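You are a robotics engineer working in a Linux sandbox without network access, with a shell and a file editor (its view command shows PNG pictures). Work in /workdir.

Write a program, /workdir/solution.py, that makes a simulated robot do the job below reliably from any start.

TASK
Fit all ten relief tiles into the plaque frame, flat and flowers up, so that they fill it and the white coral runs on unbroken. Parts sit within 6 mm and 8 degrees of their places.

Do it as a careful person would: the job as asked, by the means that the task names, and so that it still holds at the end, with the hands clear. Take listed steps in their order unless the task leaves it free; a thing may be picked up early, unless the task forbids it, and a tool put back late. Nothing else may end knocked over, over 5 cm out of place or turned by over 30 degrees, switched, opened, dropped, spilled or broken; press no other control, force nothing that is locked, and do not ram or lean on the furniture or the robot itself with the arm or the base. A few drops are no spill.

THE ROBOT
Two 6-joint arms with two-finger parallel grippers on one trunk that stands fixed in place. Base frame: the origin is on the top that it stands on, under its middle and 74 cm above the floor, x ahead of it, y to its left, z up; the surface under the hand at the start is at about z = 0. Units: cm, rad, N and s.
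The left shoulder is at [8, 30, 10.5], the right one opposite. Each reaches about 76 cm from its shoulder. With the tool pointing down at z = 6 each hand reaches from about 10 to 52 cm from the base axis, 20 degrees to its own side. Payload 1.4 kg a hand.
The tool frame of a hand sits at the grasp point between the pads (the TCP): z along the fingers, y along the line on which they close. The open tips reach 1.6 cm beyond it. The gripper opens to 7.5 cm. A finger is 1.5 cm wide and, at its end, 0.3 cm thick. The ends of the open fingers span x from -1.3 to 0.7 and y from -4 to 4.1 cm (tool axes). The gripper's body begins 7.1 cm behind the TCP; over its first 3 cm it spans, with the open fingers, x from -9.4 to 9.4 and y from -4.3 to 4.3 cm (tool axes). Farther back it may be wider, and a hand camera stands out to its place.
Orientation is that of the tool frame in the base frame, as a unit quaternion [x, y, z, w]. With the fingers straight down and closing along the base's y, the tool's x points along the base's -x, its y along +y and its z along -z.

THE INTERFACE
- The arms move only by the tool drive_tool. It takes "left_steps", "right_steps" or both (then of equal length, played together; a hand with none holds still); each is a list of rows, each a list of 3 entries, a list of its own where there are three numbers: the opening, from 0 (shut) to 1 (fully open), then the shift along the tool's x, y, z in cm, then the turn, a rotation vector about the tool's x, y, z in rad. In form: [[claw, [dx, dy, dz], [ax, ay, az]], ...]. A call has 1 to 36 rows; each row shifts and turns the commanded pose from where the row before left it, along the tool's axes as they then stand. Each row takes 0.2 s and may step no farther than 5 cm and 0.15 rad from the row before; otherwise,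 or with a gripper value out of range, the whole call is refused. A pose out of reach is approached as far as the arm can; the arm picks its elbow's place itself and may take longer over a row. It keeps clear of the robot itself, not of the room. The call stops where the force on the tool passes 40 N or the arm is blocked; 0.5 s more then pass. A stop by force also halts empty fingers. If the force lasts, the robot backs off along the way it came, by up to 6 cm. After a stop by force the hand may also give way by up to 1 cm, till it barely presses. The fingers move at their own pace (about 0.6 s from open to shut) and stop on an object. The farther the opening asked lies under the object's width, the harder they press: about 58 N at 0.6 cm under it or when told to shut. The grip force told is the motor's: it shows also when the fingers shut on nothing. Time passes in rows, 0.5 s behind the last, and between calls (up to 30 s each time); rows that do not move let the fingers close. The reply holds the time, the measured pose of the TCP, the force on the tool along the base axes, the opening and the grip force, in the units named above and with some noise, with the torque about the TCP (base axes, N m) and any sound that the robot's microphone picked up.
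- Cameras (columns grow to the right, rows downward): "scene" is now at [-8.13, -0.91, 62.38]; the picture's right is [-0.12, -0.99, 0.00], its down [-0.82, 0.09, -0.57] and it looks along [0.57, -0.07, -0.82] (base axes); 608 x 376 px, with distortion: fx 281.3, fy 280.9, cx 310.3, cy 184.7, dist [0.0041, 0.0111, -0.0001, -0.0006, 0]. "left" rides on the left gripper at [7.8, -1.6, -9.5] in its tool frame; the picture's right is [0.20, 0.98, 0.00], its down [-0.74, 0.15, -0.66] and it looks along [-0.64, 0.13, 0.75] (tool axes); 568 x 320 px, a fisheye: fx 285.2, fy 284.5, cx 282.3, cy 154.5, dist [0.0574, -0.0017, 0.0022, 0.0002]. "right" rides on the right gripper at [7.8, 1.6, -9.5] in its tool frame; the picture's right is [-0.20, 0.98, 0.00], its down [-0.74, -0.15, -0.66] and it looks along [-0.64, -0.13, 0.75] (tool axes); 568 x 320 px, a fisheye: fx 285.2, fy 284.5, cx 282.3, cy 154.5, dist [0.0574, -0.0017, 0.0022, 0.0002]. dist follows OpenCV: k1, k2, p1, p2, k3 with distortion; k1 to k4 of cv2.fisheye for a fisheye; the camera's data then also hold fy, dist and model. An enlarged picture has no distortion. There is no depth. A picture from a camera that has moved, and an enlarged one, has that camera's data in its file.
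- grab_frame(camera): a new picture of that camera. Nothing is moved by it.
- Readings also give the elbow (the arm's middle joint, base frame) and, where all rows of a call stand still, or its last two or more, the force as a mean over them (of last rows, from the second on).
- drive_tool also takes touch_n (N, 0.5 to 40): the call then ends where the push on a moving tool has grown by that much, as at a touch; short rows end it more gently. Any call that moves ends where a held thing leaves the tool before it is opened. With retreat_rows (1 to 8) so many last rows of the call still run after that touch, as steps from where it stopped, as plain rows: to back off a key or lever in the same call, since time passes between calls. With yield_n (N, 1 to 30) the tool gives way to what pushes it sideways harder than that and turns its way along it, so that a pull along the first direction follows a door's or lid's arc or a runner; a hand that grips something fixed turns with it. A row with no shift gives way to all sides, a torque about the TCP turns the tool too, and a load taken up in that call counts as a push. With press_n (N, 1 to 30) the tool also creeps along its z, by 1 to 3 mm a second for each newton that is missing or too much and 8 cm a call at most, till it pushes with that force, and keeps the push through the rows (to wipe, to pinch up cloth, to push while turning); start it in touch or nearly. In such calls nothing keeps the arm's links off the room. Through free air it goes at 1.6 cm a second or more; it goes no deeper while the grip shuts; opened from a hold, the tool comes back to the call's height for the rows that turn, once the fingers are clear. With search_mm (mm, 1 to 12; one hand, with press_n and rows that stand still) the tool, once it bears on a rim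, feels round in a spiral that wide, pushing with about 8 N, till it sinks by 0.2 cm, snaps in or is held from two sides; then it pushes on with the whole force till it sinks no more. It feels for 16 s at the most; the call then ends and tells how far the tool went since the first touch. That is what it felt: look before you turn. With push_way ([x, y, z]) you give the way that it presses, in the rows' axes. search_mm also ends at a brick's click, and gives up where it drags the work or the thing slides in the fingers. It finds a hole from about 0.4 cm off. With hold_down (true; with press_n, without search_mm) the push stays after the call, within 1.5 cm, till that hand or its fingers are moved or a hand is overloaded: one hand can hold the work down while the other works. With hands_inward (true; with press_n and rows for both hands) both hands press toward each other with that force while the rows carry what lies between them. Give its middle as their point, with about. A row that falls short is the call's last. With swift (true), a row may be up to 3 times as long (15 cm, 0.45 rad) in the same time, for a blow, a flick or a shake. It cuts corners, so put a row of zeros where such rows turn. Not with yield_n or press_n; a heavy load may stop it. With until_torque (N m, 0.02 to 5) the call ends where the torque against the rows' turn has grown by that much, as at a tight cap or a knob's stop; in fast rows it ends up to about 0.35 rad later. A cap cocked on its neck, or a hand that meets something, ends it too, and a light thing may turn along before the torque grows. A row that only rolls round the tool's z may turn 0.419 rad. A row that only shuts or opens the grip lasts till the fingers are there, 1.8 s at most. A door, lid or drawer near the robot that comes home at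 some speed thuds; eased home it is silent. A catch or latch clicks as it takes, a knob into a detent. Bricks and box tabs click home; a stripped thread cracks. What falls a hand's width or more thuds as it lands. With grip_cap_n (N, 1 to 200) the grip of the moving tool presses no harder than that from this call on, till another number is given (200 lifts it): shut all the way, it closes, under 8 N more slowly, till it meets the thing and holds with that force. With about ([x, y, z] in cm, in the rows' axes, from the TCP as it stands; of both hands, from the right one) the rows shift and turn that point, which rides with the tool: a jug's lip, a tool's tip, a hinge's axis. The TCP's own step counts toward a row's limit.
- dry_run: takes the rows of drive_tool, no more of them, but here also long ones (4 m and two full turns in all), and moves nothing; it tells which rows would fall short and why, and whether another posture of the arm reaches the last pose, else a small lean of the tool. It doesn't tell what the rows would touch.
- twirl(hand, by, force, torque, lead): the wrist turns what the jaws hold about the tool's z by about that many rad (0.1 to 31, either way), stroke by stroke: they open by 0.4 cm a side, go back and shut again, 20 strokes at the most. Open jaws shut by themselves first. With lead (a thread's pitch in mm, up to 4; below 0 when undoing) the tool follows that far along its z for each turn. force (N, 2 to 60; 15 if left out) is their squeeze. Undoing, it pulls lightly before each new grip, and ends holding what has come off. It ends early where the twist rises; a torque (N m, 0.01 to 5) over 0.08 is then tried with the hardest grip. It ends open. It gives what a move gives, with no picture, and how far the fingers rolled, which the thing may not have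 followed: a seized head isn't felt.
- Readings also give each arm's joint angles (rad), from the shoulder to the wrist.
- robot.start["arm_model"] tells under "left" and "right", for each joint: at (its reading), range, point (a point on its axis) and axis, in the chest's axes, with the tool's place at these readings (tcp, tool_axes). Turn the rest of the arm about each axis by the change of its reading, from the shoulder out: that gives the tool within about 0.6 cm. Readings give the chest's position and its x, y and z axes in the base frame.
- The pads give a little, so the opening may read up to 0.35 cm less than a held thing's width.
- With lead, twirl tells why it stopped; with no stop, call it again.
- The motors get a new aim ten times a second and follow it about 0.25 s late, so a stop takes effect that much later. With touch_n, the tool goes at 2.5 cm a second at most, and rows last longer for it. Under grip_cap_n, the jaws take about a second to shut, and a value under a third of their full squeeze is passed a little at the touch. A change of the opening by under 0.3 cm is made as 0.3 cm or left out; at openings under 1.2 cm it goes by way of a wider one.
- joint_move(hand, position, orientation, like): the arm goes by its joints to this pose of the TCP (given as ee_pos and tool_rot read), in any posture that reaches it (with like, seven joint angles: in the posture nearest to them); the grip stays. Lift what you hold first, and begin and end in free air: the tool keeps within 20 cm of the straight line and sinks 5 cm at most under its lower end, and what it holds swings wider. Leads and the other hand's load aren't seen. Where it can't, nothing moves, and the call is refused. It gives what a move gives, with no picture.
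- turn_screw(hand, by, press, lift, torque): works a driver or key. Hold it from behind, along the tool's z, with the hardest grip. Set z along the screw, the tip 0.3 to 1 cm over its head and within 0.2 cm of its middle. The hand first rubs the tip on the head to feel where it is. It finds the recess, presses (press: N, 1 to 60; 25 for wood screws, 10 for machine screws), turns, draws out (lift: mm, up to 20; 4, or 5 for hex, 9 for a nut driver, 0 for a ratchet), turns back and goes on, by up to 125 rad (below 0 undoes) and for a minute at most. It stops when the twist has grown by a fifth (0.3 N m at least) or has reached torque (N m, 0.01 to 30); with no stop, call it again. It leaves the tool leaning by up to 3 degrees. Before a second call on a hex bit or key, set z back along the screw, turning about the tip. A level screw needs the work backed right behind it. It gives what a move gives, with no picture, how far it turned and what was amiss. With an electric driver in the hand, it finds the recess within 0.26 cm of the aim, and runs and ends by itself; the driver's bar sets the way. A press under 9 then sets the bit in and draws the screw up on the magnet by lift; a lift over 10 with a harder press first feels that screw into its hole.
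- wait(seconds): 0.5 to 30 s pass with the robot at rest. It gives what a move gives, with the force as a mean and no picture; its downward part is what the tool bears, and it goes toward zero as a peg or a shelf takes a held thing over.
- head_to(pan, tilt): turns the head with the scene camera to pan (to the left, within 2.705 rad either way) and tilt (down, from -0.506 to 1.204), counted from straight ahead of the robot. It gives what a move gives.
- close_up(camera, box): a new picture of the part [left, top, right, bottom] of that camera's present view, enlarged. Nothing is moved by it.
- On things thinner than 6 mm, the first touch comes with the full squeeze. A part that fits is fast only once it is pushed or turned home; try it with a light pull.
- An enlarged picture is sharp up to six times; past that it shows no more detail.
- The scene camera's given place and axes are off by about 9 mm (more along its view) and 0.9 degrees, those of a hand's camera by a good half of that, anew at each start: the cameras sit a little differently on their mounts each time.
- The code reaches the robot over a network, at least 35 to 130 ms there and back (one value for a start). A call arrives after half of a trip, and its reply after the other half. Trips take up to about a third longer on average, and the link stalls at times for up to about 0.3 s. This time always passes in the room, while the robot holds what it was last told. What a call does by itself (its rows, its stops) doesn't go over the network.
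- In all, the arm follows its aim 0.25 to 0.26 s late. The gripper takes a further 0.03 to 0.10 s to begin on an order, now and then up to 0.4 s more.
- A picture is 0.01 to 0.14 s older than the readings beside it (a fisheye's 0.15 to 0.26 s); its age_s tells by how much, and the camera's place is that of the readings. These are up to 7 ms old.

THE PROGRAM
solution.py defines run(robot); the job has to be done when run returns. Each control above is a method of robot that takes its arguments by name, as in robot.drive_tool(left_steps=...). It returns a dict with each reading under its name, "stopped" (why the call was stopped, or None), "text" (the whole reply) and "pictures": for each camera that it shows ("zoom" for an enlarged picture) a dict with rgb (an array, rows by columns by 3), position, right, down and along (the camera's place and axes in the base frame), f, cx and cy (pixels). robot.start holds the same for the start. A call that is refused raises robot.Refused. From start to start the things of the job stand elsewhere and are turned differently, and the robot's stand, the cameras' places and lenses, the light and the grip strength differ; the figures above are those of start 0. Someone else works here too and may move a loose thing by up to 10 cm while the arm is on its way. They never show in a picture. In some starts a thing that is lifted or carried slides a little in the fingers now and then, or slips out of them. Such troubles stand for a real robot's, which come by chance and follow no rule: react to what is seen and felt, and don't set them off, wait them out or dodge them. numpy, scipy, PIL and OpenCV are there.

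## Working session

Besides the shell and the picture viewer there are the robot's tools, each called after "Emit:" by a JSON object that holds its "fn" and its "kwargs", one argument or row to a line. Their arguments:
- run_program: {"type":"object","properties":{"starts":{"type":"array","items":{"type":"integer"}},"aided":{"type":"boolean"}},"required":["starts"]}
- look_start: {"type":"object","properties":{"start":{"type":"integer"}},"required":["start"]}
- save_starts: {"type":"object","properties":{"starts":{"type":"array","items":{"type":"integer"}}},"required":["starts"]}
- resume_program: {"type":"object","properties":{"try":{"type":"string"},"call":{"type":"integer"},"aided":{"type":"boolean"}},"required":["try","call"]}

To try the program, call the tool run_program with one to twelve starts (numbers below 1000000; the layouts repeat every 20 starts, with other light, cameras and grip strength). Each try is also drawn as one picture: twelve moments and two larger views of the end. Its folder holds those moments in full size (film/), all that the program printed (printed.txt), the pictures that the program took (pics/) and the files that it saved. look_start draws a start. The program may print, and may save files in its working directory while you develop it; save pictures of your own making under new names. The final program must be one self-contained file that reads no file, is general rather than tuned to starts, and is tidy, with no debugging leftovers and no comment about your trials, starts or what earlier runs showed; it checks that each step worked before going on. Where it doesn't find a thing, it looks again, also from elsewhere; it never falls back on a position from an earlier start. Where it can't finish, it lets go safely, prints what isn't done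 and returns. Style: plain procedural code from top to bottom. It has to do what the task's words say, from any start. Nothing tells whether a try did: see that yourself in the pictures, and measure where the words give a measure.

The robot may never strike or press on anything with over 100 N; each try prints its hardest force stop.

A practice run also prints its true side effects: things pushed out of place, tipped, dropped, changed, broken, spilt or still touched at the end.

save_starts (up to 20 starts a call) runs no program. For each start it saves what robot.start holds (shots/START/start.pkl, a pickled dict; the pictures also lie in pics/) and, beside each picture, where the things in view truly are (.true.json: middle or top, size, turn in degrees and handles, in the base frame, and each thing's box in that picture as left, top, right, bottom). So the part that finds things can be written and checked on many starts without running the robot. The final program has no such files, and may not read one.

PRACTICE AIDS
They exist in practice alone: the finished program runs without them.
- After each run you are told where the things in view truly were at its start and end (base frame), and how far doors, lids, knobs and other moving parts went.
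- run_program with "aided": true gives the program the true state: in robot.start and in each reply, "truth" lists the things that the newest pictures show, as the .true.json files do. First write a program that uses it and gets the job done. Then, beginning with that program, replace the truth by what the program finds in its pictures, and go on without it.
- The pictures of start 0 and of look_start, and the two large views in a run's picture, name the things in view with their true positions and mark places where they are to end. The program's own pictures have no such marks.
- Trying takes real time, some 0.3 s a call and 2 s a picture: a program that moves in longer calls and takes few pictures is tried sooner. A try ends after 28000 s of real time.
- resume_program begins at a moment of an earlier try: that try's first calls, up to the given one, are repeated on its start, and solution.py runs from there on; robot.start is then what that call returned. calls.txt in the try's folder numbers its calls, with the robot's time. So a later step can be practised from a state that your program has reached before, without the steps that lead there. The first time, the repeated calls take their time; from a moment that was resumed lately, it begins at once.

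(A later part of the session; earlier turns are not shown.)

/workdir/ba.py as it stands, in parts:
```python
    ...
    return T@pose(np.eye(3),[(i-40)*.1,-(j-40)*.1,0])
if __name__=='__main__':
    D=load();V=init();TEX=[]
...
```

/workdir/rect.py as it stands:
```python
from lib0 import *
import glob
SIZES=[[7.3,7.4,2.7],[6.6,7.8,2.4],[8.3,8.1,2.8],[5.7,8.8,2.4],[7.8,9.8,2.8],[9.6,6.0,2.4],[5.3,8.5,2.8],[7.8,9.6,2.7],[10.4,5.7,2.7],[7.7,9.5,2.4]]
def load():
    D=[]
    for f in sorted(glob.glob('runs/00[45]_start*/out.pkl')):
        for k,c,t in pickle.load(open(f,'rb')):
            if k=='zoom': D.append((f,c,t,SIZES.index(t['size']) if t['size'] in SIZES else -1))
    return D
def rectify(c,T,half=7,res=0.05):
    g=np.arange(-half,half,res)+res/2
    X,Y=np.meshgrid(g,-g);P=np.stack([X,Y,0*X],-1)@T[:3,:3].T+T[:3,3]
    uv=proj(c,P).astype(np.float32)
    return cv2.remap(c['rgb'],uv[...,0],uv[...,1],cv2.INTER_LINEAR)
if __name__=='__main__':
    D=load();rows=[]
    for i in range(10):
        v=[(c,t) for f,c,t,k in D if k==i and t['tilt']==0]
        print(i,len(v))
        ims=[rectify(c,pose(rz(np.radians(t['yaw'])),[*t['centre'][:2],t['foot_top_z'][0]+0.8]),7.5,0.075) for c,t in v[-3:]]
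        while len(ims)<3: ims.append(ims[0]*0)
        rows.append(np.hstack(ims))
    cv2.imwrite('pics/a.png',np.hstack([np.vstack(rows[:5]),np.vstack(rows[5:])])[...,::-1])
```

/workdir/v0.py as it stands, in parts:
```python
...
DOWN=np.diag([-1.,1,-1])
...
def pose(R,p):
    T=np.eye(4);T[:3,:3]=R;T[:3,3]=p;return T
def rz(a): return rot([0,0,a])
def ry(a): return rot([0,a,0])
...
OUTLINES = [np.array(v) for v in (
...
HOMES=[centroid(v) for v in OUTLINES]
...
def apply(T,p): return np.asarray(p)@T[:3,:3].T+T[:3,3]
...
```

View /workdir/pics/a.png

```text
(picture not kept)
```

```bash
cd /workdir; cat > order.py <<'EOF'
from v0 import *
from scipy.optimize import linprog
import random
NB=[['B',3,9,2,5],[7,4,'T','L'],[0,9,8,4,7,5],['B','R',6,9,0],[2,8,'T',1,7],['B',0,2,7],[3,'R','T',9],['B',5,2,4,1,'L'],[2,9,'T',4],[0,3,6,'T',8,2]]
def row(k,p,n,o):
    r=np.zeros(70);d=p-HOMES[k];r[o+3*k:o+3*k+3]=[n[0],n[1],n[1]*d[0]-n[0]*d[1]];return r
def solve(order,lim=.25,ent=.45,gap=.03):
    A=[];b=[]
    for k in order:
        v=OUTLINES[k]
        for e,j in enumerate(NB[k]):
            p,q=v[e],v[(e+1)%len(v)];d=(q-p)/np.linalg.norm(q-p);n=np.array([d[1],-d[0]])
            for x in (p,q):
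                wall=isinstance(j,str);g=.08 if wall else .16;other=0 if wall else row(j,x,n,0)
                A.append(row(k,x,n,0)-other);b.append(g-gap)
                if wall or order.index(j)<order.index(k):
                    r=row(k,x,n,30)-other;r[60+k]=1;A.append(r);b.append(g)
    A=np.c_[A,np.zeros(len(A))]
    for k in range(10):
        r=np.zeros(71);r[70]=1;r[60+k]=-1;A=np.vstack([A,r]);b.append(0)
    s=linprog(np.r_[np.zeros(60),-.05*np.ones(10),-1],A,b,bounds=[(-lim,lim),(-lim,lim),(-.02,.02)]*10+[(-ent,ent),(-ent,ent),(-.02,.02)]*10+[(0,.35)]*11)
    return -s.fun,s.x
if __name__=='__main__':
    for lim in (0,.12,.25):
        out=[]
        for seed in range(4):
            random.seed(seed);o=list(range(10));random.shuffle(o);f,x=solve(o,lim)
            for it in range(400):
                p=o[:];p.insert(random.randrange(10),p.pop(random.randrange(10)));g,y=solve(p,lim)
                if g>=f-1e-9:o,f,x=p,g,y
            out.append((f,o,x))
        for f,o,x in sorted(out,key=lambda r:-r[0])[:3]: print(lim,round(f,3),o,(x[60:70][o]*10).round(1))
        for o in ([7,1,3,6,5,0,4,9,8,2],[1,3,6,7,5,0,4,9,2,8]): print('  ref',o,(solve(o,lim)[1][60:70][o]*10).round(1))
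EOF
time python3 order.py
```

```text
0 0.256 [1, 6, 3, 0, 5, 7, 4, 8, 9, 2] [3.5 3.5 1.6 3.5 3.5 1.3 2.6 3.5 1.3 1.6]
0 0.255 [1, 7, 4, 8, 5, 6, 2, 0, 3, 9] [3.5 1.6 2.6 3.5 3.5 3.5 2.6 3.5 1.2 1.2]
0 0.25 [6, 3, 1, 8, 0, 5, 7, 4, 9, 2] [3.5 1.6 3.5 3.5 3.5 3.5 1.3 1.4 1.3 1.6]
  ref [7, 1, 3, 6, 5, 0, 4, 9, 8, 2] [3.5 1.2 3.5 1.2 3.5 1.7 2.6 1.2 1.3 1.6]
  ref [1, 3, 6, 7, 5, 0, 4, 9, 2, 8] [3.5 3.5 1.2 1.6 3.5 1.7 2.6 1.2 1.6 1.2]
0.12 0.297 [1, 8, 6, 4, 7, 5, 2, 0, 9, 3] [3.5 3.5 3.5 3.5 1.6 3.5 3.4 3.5 1.5 1.6]
0.12 0.296 [1, 7, 5, 4, 8, 6, 2, 0, 9, 3] [3.5 1.9 3.5 3.  3.5 3.5 3.4 3.5 1.5 1.6]
0.12 0.296 [6, 3, 9, 0, 1, 8, 4, 2, 5, 7] [3.5 1.9 3.  1.6 3.5 3.5 3.5 2.3 3.4 1.6]
  ref [7, 1, 3, 6, 5, 0, 4, 9, 8, 2] [3.5 1.4 3.5 1.4 3.5 2.2 2.8 1.4 2.1 2.2]
  ref [1, 3, 6, 7, 5, 0, 4, 9, 2, 8] [3.5 3.5 1.5 1.9 3.5 1.9 3.  1.5 2.1 1.9]
0.25 0.306 [1, 7, 5, 4, 8, 2, 0, 9, 6, 3] [3.5 1.9 3.5 3.  3.5 3.5 3.5 1.7 2.2 1.7]
0.25 0.302 [1, 8, 6, 4, 7, 5, 2, 0, 9, 3] [3.5 3.5 3.5 3.5 1.6 3.5 3.5 3.5 1.6 1.6]
0.25 0.297 [1, 6, 7, 3, 9, 5, 8, 4, 2, 0] [3.5 3.5 1.9 1.9 3.  3.5 3.5 2.5 3.  1.6]
  ref [7, 1, 3, 6, 5, 0, 4, 9, 8, 2] [3.5 1.4 3.5 1.4 3.5 2.9 3.  1.4 2.8 2.6]
  ref [1, 3, 6, 7, 5, 0, 4, 9, 2, 8] [3.5 3.5 1.4 1.9 3.5 2.5 3.  1.4 2.6 2.5]
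real	0m14.363s
user	0m14.250s
sys	0m0.155s
```

```bash
cd /workdir; cat > body.py <<'EOF'
from v0 import *
import itertools
res=pickle.load(open('runs/007_start2/dry.pkl','rb'))
D=[(pose(rz(yaw)@ry(-th)@DOWN,[r,0,3.5]),'reach' in t and 'short' not in t) for th,yaw,r,t in res if th!='col' and t!='lim']
best=[]
for zc,yb,rb,rc in itertools.product((-8,-10,-13,-16),(0,2,4,5),np.arange(7,16,.5),np.arange(5,10,.5)):
    e=0
    for T,ok in D:
        b=min(np.hypot(*apply(T,[-4.4,s*yb,zc])[:2]) for s in (-1,1));c=np.hypot(*apply(T,[7.8,-1.6,-9.5])[:2])
        p=b>rb and c>rc;e+=2*(p and not ok)+(ok and not p)
    best.append((e,zc,yb,rb,rc))
print(len(D),sorted(best)[:5])
EOF
python3 body.py
```

```text
107 [(np.int64(7), -10, 0, np.float64(13.5), np.float64(8.0)), (np.int64(7), -10, 0, np.float64(14.5), np.float64(8.0)), (np.int64(7), -8, 0, np.float64(13.5), np.float64(8.0)), (np.int64(7), -8, 0, np.float64(14.5), np.float64(8.0)), (np.int64(7), -8, 2, np.float64(12.0), np.float64(8.0))]
```

```bash
cd /workdir && ls && cat lib0.py && cat vis0.py
```

```text
ba.py
ba2.py
body.py
fing.py
fr.py
kin.py
lib0.py
order.py
outl.py
pics
rect.py
runs
shape0.pkl
shape1.pkl
shots
solution.py
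start0
t1.py
v0.py
vis0.py
import numpy as np, pickle, time, cv2
from scipy.spatial.transform import Rotation as Ro
np.set_printoptions(precision=3,suppress=True,linewidth=170)
SIDE={'left':1,'right':-1}
DOWN=np.diag([-1.,1,-1])
def rot(v): return cv2.Rodrigues(np.asarray(v,float))[0]
def rvec(R): return Ro.from_matrix(R).as_rotvec()
def pose(R,p):
    T=np.eye(4);T[:3,:3]=R;T[:3,3]=p;return T
def rz(a): return rot([0,0,a])
def ry(a): return rot([0,a,0])
def rx(a): return rot([a,0,0])
def fk(h,q):
    a,q2,q3,q4,b,c=q
    p=np.array([2,0,10.5])+ry(q2)@[0,0,26.4]+ry(q2+q3-np.pi/2)@[24.5,0,6]+ry(q2+q3+q4-np.pi)@[0,0,-7.4]
    R=rz(a)@ry(q2+q3+q4-np.pi)@rx(b)@rz(c)@DOWN
    return pose(R,np.array([6,30*SIDE[h],0])+rz(a)@p+R@[4.4,0,16.63])
def ik(h,T):
    R=T[:3,:3];w=T[:3,3]-R@[4.4,0,16.63]-[6,30*SIDE[h],10.5]
    a=np.arctan2(w[1],w[0]);M=rz(-a)@R@DOWN
    b=np.arcsin(-M[1,2]);p=np.arctan2(M[0,2],M[2,2]);c=np.arctan2(M[1,0],M[1,1])
    r=np.hypot(w[0],w[1])-2+7.4*np.sin(p);z=w[2]+7.4*np.cos(p)
    L1,L2=26.4,np.hypot(24.5,6);d=np.hypot(r,z)
    k=(d*d-L1*L1-L2*L2)/(2*L1*L2)
    if abs(k)>1:return None
    e=np.arccos(k)
    q2=np.arctan2(r,z)-np.arctan2(L2*np.sin(e),L1+L2*np.cos(e));q3=e+np.arctan2(6,24.5)
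    return np.array([a,q2,q3,p+np.pi-q2-q3,b,c])
def readq(h,r):
    q=r[h+'_joint angles'];s=SIDE[h]
    return np.array([-s*q[0],q[1],q[3],q[4],s*(q[5]-np.pi/2),s*q[6]])
def readT(h,r): return pose(Ro.from_quat(r[h+'_tool_rot']).as_matrix(),r[h+'_ee_pos'])
def rows_for(path,T0,claw):
    out=[]
    for T in path:
        D=np.linalg.inv(T0)@T;out.append([claw,D[:3,3].tolist(),rvec(D[:3,:3]).tolist()]);T0=T
    return out
def jpath(h,T0,T1,step=3.5,ang=0.13):
    q0,q1=ik(h,T0),ik(h,T1);n=1
    while True:
        P=[T0]+[fk(h,q0+(q1-q0)*i/n) for i in range(1,n+1)]
        D=[np.linalg.inv(a)@b for a,b in zip(P,P[1:])]
        if all(np.linalg.norm(d[:3,3])<step and np.linalg.norm(rvec(d[:3,:3]))<ang for d in D):return P[1:]
        n+=1
def err(A,B): return np.r_[B[:3,3]-A[:3,3],np.degrees(rvec(B[:3,:3]@A[:3,:3].T))]
def proj(cam,p):
    d=np.array(p,float)-cam['position'];z=d@cam['along']
    return np.stack([cam['cx']+cam['f']*(d@cam['right'])/z,cam['cy']+cam['f']*(d@cam['down'])/z],-1)
def centroid(v):
    m=cv2.moments(v.astype(np.float32));return np.array([m['m10'],m['m01']])/m['m00']
HOMES=[centroid(v) for v in OUTLINES]
SHAPES=[np.c_[v-c,np.zeros(len(v))] for v,c in zip(OUTLINES,HOMES)]
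inv=np.linalg.inv
def apply(T,p): return np.asarray(p)@T[:3,:3].T+T[:3,3]
def shift(x,y,z): return pose(np.eye(3),[x,y,z])
def make_view(pic):
    u,_,vt=np.linalg.svd(np.c_[pic['right'],pic['down'],pic['along']])
    a=cv2.GaussianBlur(pic['rgb'].astype(np.float32),(0,0),0.6)
    return dict(T=pose(u@vt,pic['position']),f=pic['f'],c=np.array([pic['cx'],pic['cy']]),rgb=a,blue=(a[...,1]+a[...,2])/2-a[...,0])
def project(view,p):
    q=apply(inv(view['T']),p);return view['c']+view['f']*q[...,:2]/np.maximum(q[...,2:],0.5)
def sample(img,uv,border=0):
    uv=uv.astype(np.float32);return cv2.remap(img,uv[...,0],uv[...,1],cv2.INTER_LINEAR,borderValue=border)
def along(v,step=0.15):
    X,D=[],[]
    for p,q in zip(v,np.roll(v,-1,0)):
        L=np.linalg.norm(q-p);t=np.linspace(.15/L,1-.15/L,max(int(L/step),3))[:,None];X.append(p+(q-p)*t);D.append((q-p)/L+0*t)
    return np.vstack(X),np.vstack(D)
RIMS=[along(v) for v in SHAPES]
def find_edges(view,img,T,X,D,reach,least):
    P=apply(T,X);uv=project(view,P);d=project(view,apply(T,X+.01*D))-uv;d/=np.linalg.norm(d,axis=1)[:,None]+1e-9
    n=np.c_[d[:,1],-d[:,0]]*-1
    s=np.arange(-reach-1.5,reach+1.6,.5);pr=sample(img,uv[:,None]+s[None,:,None]*n[:,None],np.nan)
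    g=np.nan_to_num(pr[:,:-4]-pr[:,4:])*(pr[:,:-4]>12)
    mid=g[:,1:-1];peak=(mid>=g[:,:-2])&(mid>g[:,2:])&(mid>least)
    k=(np.minimum(mid,2.5*least)*peak*(1-.5*abs(s[3:-3])/reach)).argmax(1);i=np.arange(len(X))
    a,m,z=g[i,k],g[i,k+1],g[i,k+2];off=s[k+3]+.25*np.clip((a-z)/(a-2*m+z-1e-6),-1,1)
    return uv+off[:,None]*n,n,peak[i,k]
def jac(view,P,n,centre):
    C=view['T'];q=apply(inv(C),P);k=view['f']/q[:,2:]
    g=(np.c_[n,-(n*q[:,:2]).sum(1)/q[:,2]]*k)@C[:3,:3].T
    return np.c_[g,np.cross(P-centre,g)]
def nudge(T,x): return pose(rot(x[3:])@T[:3,:3],T[:3,3]+x[:3])
def fit_tile(view,k,T,prior,sig,reaches=(.9,.6,.4,.25,.15,.1)):
    X,D=RIMS[k];px=view['f']/apply(inv(view['T']),T[:3,3])[2];W=np.diag(1/np.array(sig)**2)
    for cm in reaches:
        reach=max(cm*px,2.);u,n,ok=find_edges(view,view['blue'],T,X,D,reach,14)
        for it in range(4):
            P=apply(T,X);r=((project(view,P)-u)*n).sum(1);s=max(reach/(3+it),.4);w=ok/(1+(r/s)**2)**2/(s*s*4)
            J=jac(view,P,n,T[:3,3]);e=np.r_[T[:3,3]-prior[:3,3],rvec(T[:3,:3]@prior[:3,:3].T)]
            T=nudge(T,-np.linalg.solve(J.T@(J*w[:,None])+W,J.T@(w*r)+W@e))
    r=((project(view,apply(T,X))-u)*n).sum(1)
    return T,np.mean(ok*np.exp(-(r/.7)**2)),(u,ok,r)
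def candidates(view,T,ids,yaws,span=9,top=4):
    g=np.arange(-span-6,span+6.01,.2);P=np.stack([*np.meshgrid(g,g),np.zeros((len(g),)*2)],-1)
    b=sample(view['blue'],project(view,apply(T,P)),np.nan);m=cv2.morphologyEx((b>16).astype(np.uint8),cv2.MORPH_CLOSE,np.ones((3,3)))
    m=np.where(np.isnan(b),0,2.*m-1).astype(np.float32);out=[]
    for k in ids:
        for a in yaws:
            t=np.zeros((61,61),np.uint8);cv2.fillPoly(t,[np.round(((SHAPES[k]@rz(a).T)[:,:2]*5+30)*16).astype(np.int32)],1,shift=4)
            t=(2.*t-cv2.dilate(t,np.ones((7,7)))).astype(np.float32);cv2.circle(t,(30,30),7,0,-1)
            _,s,_,at=cv2.minMaxLoc(cv2.matchTemplate(m,t,cv2.TM_CCORR))
            out.append((s/abs(t).sum(),k,a,T@pose(rz(a),[at[0]*.2-span,at[1]*.2-span,0])))
    out.sort(key=lambda o:-o[0]);keep=[]
    for o in out:
        if len(keep)<top and not any(o[1]==p[1] and np.cos(o[2]-p[2])>.95 for p in keep): keep.append(o)
    return keep
def overlay(view,items,name):
    im=np.ascontiguousarray(view['rgb'].astype(np.uint8))
    for v in items: cv2.polylines(im,[np.round(project(view,v)*16).astype(np.int32)],True,(255,0,0),1,cv2.LINE_AA,4)
    if name: cv2.imwrite(name,im[...,::-1])
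    return im
```

```bash
cd /workdir && cat outl.py && cat fing.py && cat order.py && cat t1.py
```

```text
OUTLINES = [np.array(v) for v in (
    [(1.173, -8.414), (7.870, -8.414), (6.585, -1.268), (3.739, -1.089), (0.539, -5.417)],
    [(-12.414, 0.681), (-8.687, 1.354), (-5.887, 8.414), (-12.414, 8.414)],
    [(0.423, -5.284), (3.596, -0.993), (0.993, 2.560), (-0.703, 2.757), (-4.782, -1.494), (-4.446, -2.315)],
    [(8.044, -8.414), (12.414, -8.414), (12.414, -0.295), (9.035, 0.321), (6.751, -1.222)],
    [(-4.747, -1.209), (-0.805, 2.900), (-4.624, 8.414), (-5.702, 8.414), (-8.513, 1.328)],
    [(-8.463, -8.414), (0.997, -8.414), (0.371, -5.454), (-4.483, -2.494)],
    [(9.081, 0.487), (12.414, -0.120), (12.414, 8.414), (7.132, 8.414)],
    [(-12.414, -8.414), (-8.670, -8.414), (-4.608, -2.373), (-5.096, -1.181), (-8.618, 1.192), (-12.414, 0.506)],
    [(-0.610, 2.919), (1.054, 2.726), (5.859, 8.414), (-4.415, 8.414)],
    [(3.754, -0.918), (6.627, -1.098), (8.914, 0.447), (6.955, 8.414), (6.084, 8.414), (1.175, 2.603)],
)]
from v0 import *
import glob
def mount(h):
    s=SIDE[h];R=np.c_[[.2*s,.98,0],[-.74,.15*s,-.66],[-.64,.13*s,.75]];u,_,vt=np.linalg.svd(R);return pose(u@vt,[7.8,-1.6*s,-9.5])
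M={h:[] for h in SIDE};ims=[]
for f in sorted(glob.glob('runs/007*/out.pkl'))+['runs/006_start3/out.pkl'][:0]:
    o=pickle.load(open(f,'rb'))
    for h,t,p,r in o:
        v=make_view(p);M[h].append(err(mount(h),inv(readT(h,r))@v['T']))
for h in SIDE: print(h,np.median(M[h],0),np.std(M[h],0));M[h]=nudge(mount(h),np.median(M[h],0)*[1,1,1,*[np.pi/180]*3]);print(M[h][:3,3],rvec(M[h][:3,:3]).round(4).tolist())
def tips(v,gap):
    a=v['rgb'];dark=((a[...,0]-a[...,2]<22)&(a.max(2)<110)&(v['blue']<10)).astype(np.float32);out=[]
    dark=cv2.GaussianBlur(dark,(0,0),.7)
    for s in (-1,1):
        g=np.arange(-1.2,1.2,.01);Y,Z=np.meshgrid(g,np.arange(-1,3.2,.01));P=np.stack([0*Y,Y+s*(gap/2+.15),Z],-1)
        m=(sample(dark,project(v,P))>.5).astype(np.uint8);n,lab=cv2.connectedComponents(m);k=np.bincount(lab[0][lab[0]>0]).argmax()
        j=np.where((lab==k).any(1))[0].max();i=np.where(lab[j-10]==k)[0].mean();out.append(project(v,np.array([0,g[0]+.01*i+s*(gap/2+.15),-1+.01*j])))
    return out
def tri(v,uvs,ys):
    A=[];b=[]
    for vv,u,y in zip(v,uvs,ys):
        d=vv['T'][:3,:3]@np.r_[(u-vv['c'])/vv['f'],1];d/=np.linalg.norm(d);Q=np.eye(3)-np.outer(d,d);A.append(Q);b.append(Q@(vv['T'][:3,3]-[0,y,0]))
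    x,res,_,_=np.linalg.lstsq(np.vstack(A),np.concatenate(b));return x,np.sqrt(res)
for f in sorted(glob.glob('runs/007*/out.pkl')):
    o=pickle.load(open(f,'rb'))
    for h in SIDE:
        for hh,t,p,r in o:
            if hh==h and t[0]=='fingers':
                v=make_view(p);v['T']=M[h];gap=r[h+'_finger_gap']
                try: u=tips(v,gap)
                except Exception as e: print(e);continue
                x,res=tri([v,v],u,[-gap/2-.15,gap/2+.15]);print(f[5:16],h,gap,x,res)
                if t[1]==1:
                    X,Z=np.meshgrid(np.arange(-6,4,.03),np.arange(-9,1,.03));s=SIDE[h]
                    im=sample(v['rgb'],project(v,np.stack([X,0*X+s*gap/2,Z],-1)+x));im=np.clip(im*2,0,255).astype(np.uint8)
                    for q in range(-6,4): im[:,int((q+6)/.03)][::4]=(255,0,0) if q else (0,255,0)
                    for q in range(-9,1): im[int((q+9)/.03)][::4]=(255,0,0) if q else (0,255,0)
                    ims.append(im)
cv2.imwrite('pics/a.png',np.hstack(ims[:4])[...,::-1])
from v0 import *
from scipy.optimize import linprog
import random
NB=[['B',3,9,2,5],[7,4,'T','L'],[0,9,8,4,7,5],['B','R',6,9,0],[2,8,'T',1,7],['B',0,2,7],[3,'R','T',9],['B',5,2,4,1,'L'],[2,9,'T',4],[0,3,6,'T',8,2]]
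def row(k,p,n,o):
    r=np.zeros(70);d=p-HOMES[k];r[o+3*k:o+3*k+3]=[n[0],n[1],n[1]*d[0]-n[0]*d[1]];return r
def solve(order,lim=.25,ent=.45,gap=.03):
    A=[];b=[]
    for k in order:
        v=OUTLINES[k]
        for e,j in enumerate(NB[k]):
            p,q=v[e],v[(e+1)%len(v)];d=(q-p)/np.linalg.norm(q-p);n=np.array([d[1],-d[0]])
            for x in (p,q):
                wall=isinstance(j,str);g=.08 if wall else .16;other=0 if wall else row(j,x,n,0)
                A.append(row(k,x,n,0)-other);b.append(g-gap)
                if wall or order.index(j)<order.index(k):
                    r=row(k,x,n,30)-other;r[60+k]=1;A.append(r);b.append(g)
    A=np.c_[A,np.zeros(len(A))]
    for k in range(10):
        r=np.zeros(71);r[70]=1;r[60+k]=-1;A=np.vstack([A,r]);b.append(0)
    s=linprog(np.r_[np.zeros(60),-.05*np.ones(10),-1],A,b,bounds=[(-lim,lim),(-lim,lim),(-.02,.02)]*10+[(-ent,ent),(-ent,ent),(-.02,.02)]*10+[(0,.35)]*11)
    return -s.fun,s.x
if __name__=='__main__':
    for lim in (0,.12,.25):
        out=[]
        for seed in range(4):
            random.seed(seed);o=list(range(10));random.shuffle(o);f,x=solve(o,lim)
            for it in range(400):
                p=o[:];p.insert(random.randrange(10),p.pop(random.randrange(10)));g,y=solve(p,lim)
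                if g>=f-1e-9:o,f,x=p,g,y
            out.append((f,o,x))
        for f,o,x in sorted(out,key=lambda r:-r[0])[:3]: print(lim,round(f,3),o,(x[60:70][o]*10).round(1))
        for o in ([7,1,3,6,5,0,4,9,8,2],[1,3,6,7,5,0,4,9,2,8]): print('  ref',o,(solve(o,lim)[1][60:70][o]*10).round(1))
from v0 import *
from rect import load
bad=0;t0=time.time()
for f,c,t,k in load():
    if k<0: continue
    v=make_view(c);T=shift(*t['centre'][:2],1.3)
    res=[]
    for s,j,a,U in candidates(v,T,range(10),np.radians(np.arange(0,360,8)),span=4,top=8):
        U,q,_=fit_tile(v,j,U,U,[3,3,1,.15,.15,1]);res.append((q,j,U,s))
    res.sort(key=lambda r:-r[0]);q,j,U,s=res[0]
    other=max([r[0] for r in res if r[1]!=j]+[0])
    yaw=np.degrees(np.arctan2(U[1,0],U[0,0]));dy=(yaw-t['yaw']+180)%360-180
    if j!=k or abs(dy)>6 or q<.6 or other>.6*q or t['tilt']: print(f[5:16],k,j,'q %.2f other %.2f s %.2f dyaw %.1f tilt %.1f/%d dz %.2f'%(q,other,s,dy,np.degrees(np.arccos(U[2,2])),t['tilt'],U[2,3]-t['centre'][2]+t['size'][2]/2-.8))
print(time.time()-t0)
```

```bash
cd /workdir && cat solution.py | tail -60; cat fr.py; cat rect.py | head -40; ls runs runs/007_start2 runs/006_start3 runs/006_start3/film shots/0 shots/0/pics; cat shots/0/pics/*scene.true.json | head -60
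```

```text
def candidates(view,T,ids,yaws,span=9,top=4):
    g=np.arange(-span-6,span+6.01,.2);P=np.stack([*np.meshgrid(g,g),np.zeros((len(g),)*2)],-1)
    b=sample(view['blue'],project(view,apply(T,P)),np.nan);m=cv2.morphologyEx((b>16).astype(np.uint8),cv2.MORPH_CLOSE,np.ones((3,3)))
    m=np.where(np.isnan(b),0,2.*m-1).astype(np.float32);out=[]
    for k in ids:
        for a in yaws:
            t=np.zeros((61,61),np.uint8);cv2.fillPoly(t,[np.round(((SHAPES[k]@rz(a).T)[:,:2]*5+30)*16).astype(np.int32)],1,shift=4)
            t=(2.*t-cv2.dilate(t,np.ones((7,7)))).astype(np.float32);cv2.circle(t,(30,30),7,0,-1)
            _,s,_,at=cv2.minMaxLoc(cv2.matchTemplate(m,t,cv2.TM_CCORR))
            out.append((s/abs(t).sum(),k,a,T@pose(rz(a),[at[0]*.2-span,at[1]*.2-span,0])))
    out.sort(key=lambda o:-o[0]);keep=[]
    for o in out:
        if len(keep)<top and not any(o[1]==p[1] and np.cos(o[2]-p[2])>.95 for p in keep): keep.append(o)
    return keep
def overlay(view,items,name):
    im=np.ascontiguousarray(view['rgb'].astype(np.uint8))
    for v in items: cv2.polylines(im,[np.round(project(view,v)*16).astype(np.int32)],True,(255,0,0),1,cv2.LINE_AA,4)
    if name: cv2.imwrite(name,im[...,::-1])
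    return im
def run(robot):
    s=robot.start;log=open('log.txt','w')
    def say(*a): print(*a,file=log,flush=True)
    cmd={h:readT(h,s) for h in SIDE};last={};out=[]
    def go(h,T,claw=1,step=3.5,**k):
        P=jpath(h,cmd[h],T,step)
        for i in range(0,len(P),36):
            r=robot.drive_tool(**{h+'_steps':rows_for(P[i:i+36],cmd[h],claw)},**k);cmd[h]=P[i:i+36][-1]
        last[h]=r
        if r['stopped']: say(r['text'])
        return r
    def shot(c,box,tag):
        p=robot.close_up(camera=c,box=box)['pictures']['zoom'];out.append((c,tag,p,last[c]))
    F=[t for t in s['truth'] if t['name']=='plaque frame'][0]['centre']
    home={h:pose(DOWN,[33,38*SIDE[h],13]) for h in SIDE}
    for h in SIDE: go(h,home[h])
    for h in SIDE:
        go(h,pose(rz(-SIDE[h]*1.4)@DOWN,[12,6*SIDE[h],10]))
        for c in (1,.6,.36):
            go(h,cmd[h],c);shot(h,[124,0,444,320] if c==1 else [0,0,568,320],('fingers',c))
        for dx,dy,yaw in ((-5,9,0),(5,9,-1.4),(-5,0,.8),(-5,9,-2.3),(0,0,-2)):
            T=pose(rz(SIDE[h]*yaw)@DOWN,[F[0]+dx,F[1]+SIDE[h]*dy,6.5]);q=ik(h,T)
            if q is None or abs(q[5])>2 or q[3]>1.5: continue
            go(h,T,.36);shot(h,[0,0,568,320],('frame',F))
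        go(h,shift(0,0,3)@cmd[h]) if ik(h,shift(0,0,3)@cmd[h]) is not None else 0
        go(h,home[h])
    pickle.dump(out,open('out.pkl','wb'))
    if F[:2]!=[30,16]: return
    h='left';go(h,pose(DOWN,[33,30,9]));res=[]
    def tryit(T):
        q=ik(h,T)
        if q is None or abs(q[5])>2.05 or abs(q[3])>1.53 or q[2]>3.05: return 'lim'
        P=jpath(h,cmd[h],T,12,.4);r=robot.dry_run(left_steps=rows_for(P,cmd[h],.6));return r['text']
    for th in (0,-.3,.3):
        for yaw in (0,.5,1,1.5,2,2.4):
            for r in (8,10,12,14,16,18,20):
                t=tryit(pose(rz(yaw)@ry(-th)@DOWN,[6+r,30,3.5]));res.append((th,yaw,r,t))
    for yaw in (0,-.8,-1.6,-2.4):
        for x in (8,10,12,14,16,18):
            res.append(('col',yaw,x,tryit(pose(rz(yaw)@DOWN,[x,0,3.5]))))
    pickle.dump(res,open('dry.pkl','wb'))
from rect import *
from scipy.optimize import least_squares
D=[(f,c,t) for f,c,t,k in load() if k<0]
def ora(c):
    a=c['rgb'].astype(np.float32);return a
f,c,t=D[4]
im=c['rgb'];big=cv2.resize(im,None,fx=2,fy=2,interpolation=cv2.INTER_CUBIC)
cv2.imwrite('pics/a.png',big[...,::-1])
T=pose(rz(-np.pi/2),[*t['centre'][:2],2.3])
r=rectify(c,T,18,.03)[200:1000]
cv2.imwrite('pics/b.png',r[...,::-1])
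from lib0 import *
import glob
SIZES=[[7.3,7.4,2.7],[6.6,7.8,2.4],[8.3,8.1,2.8],[5.7,8.8,2.4],[7.8,9.8,2.8],[9.6,6.0,2.4],[5.3,8.5,2.8],[7.8,9.6,2.7],[10.4,5.7,2.7],[7.7,9.5,2.4]]
def load():
    D=[]
    for f in sorted(glob.glob('runs/00[45]_start*/out.pkl')):
        for k,c,t in pickle.load(open(f,'rb')):
            if k=='zoom': D.append((f,c,t,SIZES.index(t['size']) if t['size'] in SIZES else -1))
    return D
def rectify(c,T,half=7,res=0.05):
    g=np.arange(-half,half,res)+res/2
    X,Y=np.meshgrid(g,-g);P=np.stack([X,Y,0*X],-1)@T[:3,:3].T+T[:3,3]
    uv=proj(c,P).astype(np.float32)
    return cv2.remap(c['rgb'],uv[...,0],uv[...,1],cv2.INTER_LINEAR)
if __name__=='__main__':
    D=load();rows=[]
    for i in range(10):
        v=[(c,t) for f,c,t,k in D if k==i and t['tilt']==0]
        print(i,len(v))
        ims=[rectify(c,pose(rz(np.radians(t['yaw'])),[*t['centre'][:2],t['foot_top_z'][0]+0.8]),7.5,0.075) for c,t in v[-3:]]
        while len(ims)<3: ims.append(ims[0]*0)
        rows.append(np.hstack(ims))
    cv2.imwrite('pics/a.png',np.hstack([np.vstack(rows[:5]),np.vstack(rows[5:])])[...,::-1])
runs:
002_start1
003_start0
004_start0
005_start1
005_start14
005_start18
005_start2
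005_start3
005_start4
005_start5
005_start9
006_start3
007_start10
007_start2
007_start7
007_start8

runs/006_start3:
calls.txt
film
film.png
log.txt
out.pkl
pics
printed.txt
solution.py

runs/006_start3/film:
00_0s.png
01_6s.png
02_16s.png
03_22s.png
04_34s.png
05_40s.png
06_51s.png
07_57s.png
08_68s.png
09_74s.png
10_85s.png
11_88s.png

runs/007_start2:
calls.txt
dry.pkl
film
film.png
log.txt
out.pkl
pics
printed.txt
solution.py

shots/0:
pics
start.pkl

shots/0/pics:
000_left.json
000_left.png
000_left.true.json
000_right.json
000_right.png
000_right.true.json
000_scene.json
000_scene.png
000_scene.true.json
{"time_s": 0.0, "things": [{"name": "plaque frame", "centre": [35.0, -4.0, 1.2], "size": [29.0, 21.0, 2.3], "yaw": -90.0, "tilt": 0, "foot_top_z": [0.0, 2.3], "box": [247, 150, 366, 228]}, {"name": "relief tile", "centre": [20.4, 34.6, 2.4], "size": [7.3, 7.4, 2.7], "yaw": -155.0, "tilt": 0, "foot_top_z": [1.0, 3.7], "box": [126, 241, 159, 267]}, {"name": "relief tile", "centre": [23.8, 19.1, 2.2], "size": [6.6, 7.8, 2.4], "yaw": -114.0, "tilt": 0, "foot_top_z": [1.0, 3.4], "box": [190, 215, 232, 246]}, {"name": "relief tile", "centre": [37.0, 25.0, 2.4], "size": [8.3, 8.1, 2.8], "yaw": -65.0, "tilt": 0, "foot_top_z": [1.0, 3.8], "box": [177, 177, 208, 200]}, {"name": "relief tile", "centre": [39.1, 40.7, 1.8], "size": [5.7, 8.8, 2.4], "yaw": 157.0, "tilt": 8, "foot_top_z": [0.0, 3.7], "box": [112, 181, 150, 202]}, {"name": "relief tile", "centre": [57.0, -2.4, 1.4], "size": [7.8, 9.8, 2.8], "yaw": 126.0, "tilt": 0, "foot_top_z": [0.0, 2.8], "box": [280, 120, 305, 140]}, {"name": "relief tile", "centre": [17.3, -42.7, 1.2], "size": [9.6, 6.0, 2.4], "yaw": -74.0, "tilt": 0, "foot_top_z": [0.0, 2.4], "box": [459, 223, 477, 234]}, {"name": "relief tile", "centre": [31.6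, -50.5, 1.4], "size": [5.3, 8.5, 2.8], "yaw": 102.0, "tilt": 0, "foot_top_z": [0.0, 2.8], "box": [456, 171, 494, 199]}, {"name": "relief tile", "centre": [34.4, -36.0, 2.4], "size": [7.8, 9.6, 2.7], "yaw": -133.0, "tilt": 0, "foot_top_z": [1.0, 3.7], "box": [399, 160, 437, 189]}, {"name": "relief tile", "centre": [55.3, -27.4, 1.8], "size": [10.4, 5.7, 2.7], "yaw": 117.0, "tilt": 11, "foot_top_z": [-0.6, 4.3], "box": [363, 121, 389, 138]}, {"name": "relief tile", "centre": [57.1, -43.5, 1.2], "size": [7.7, 9.5, 2.4], "yaw": -119.0, "tilt": 0, "foot_top_z": [0.0, 2.4], "box": [405, 112, 429, 132]}, {"name": "tile board", "centre": [36.0, 26.0, 0.5], "size": [24.0, 32.0, 1.0], "yaw": -90.0, "tilt": 0, "foot_top_z": [0.0, 1.0], "box": [129, 146, 238, 256]}, {"name": "second tile board", "centre": [36.0, -34.0, 0.5], "size": [24.0, 32.0, 1.0], "yaw": -90.0, "tilt": 0, "foot_top_z": [0.0, 1.0], "box": [356, 130, 479, 232]}]}
```

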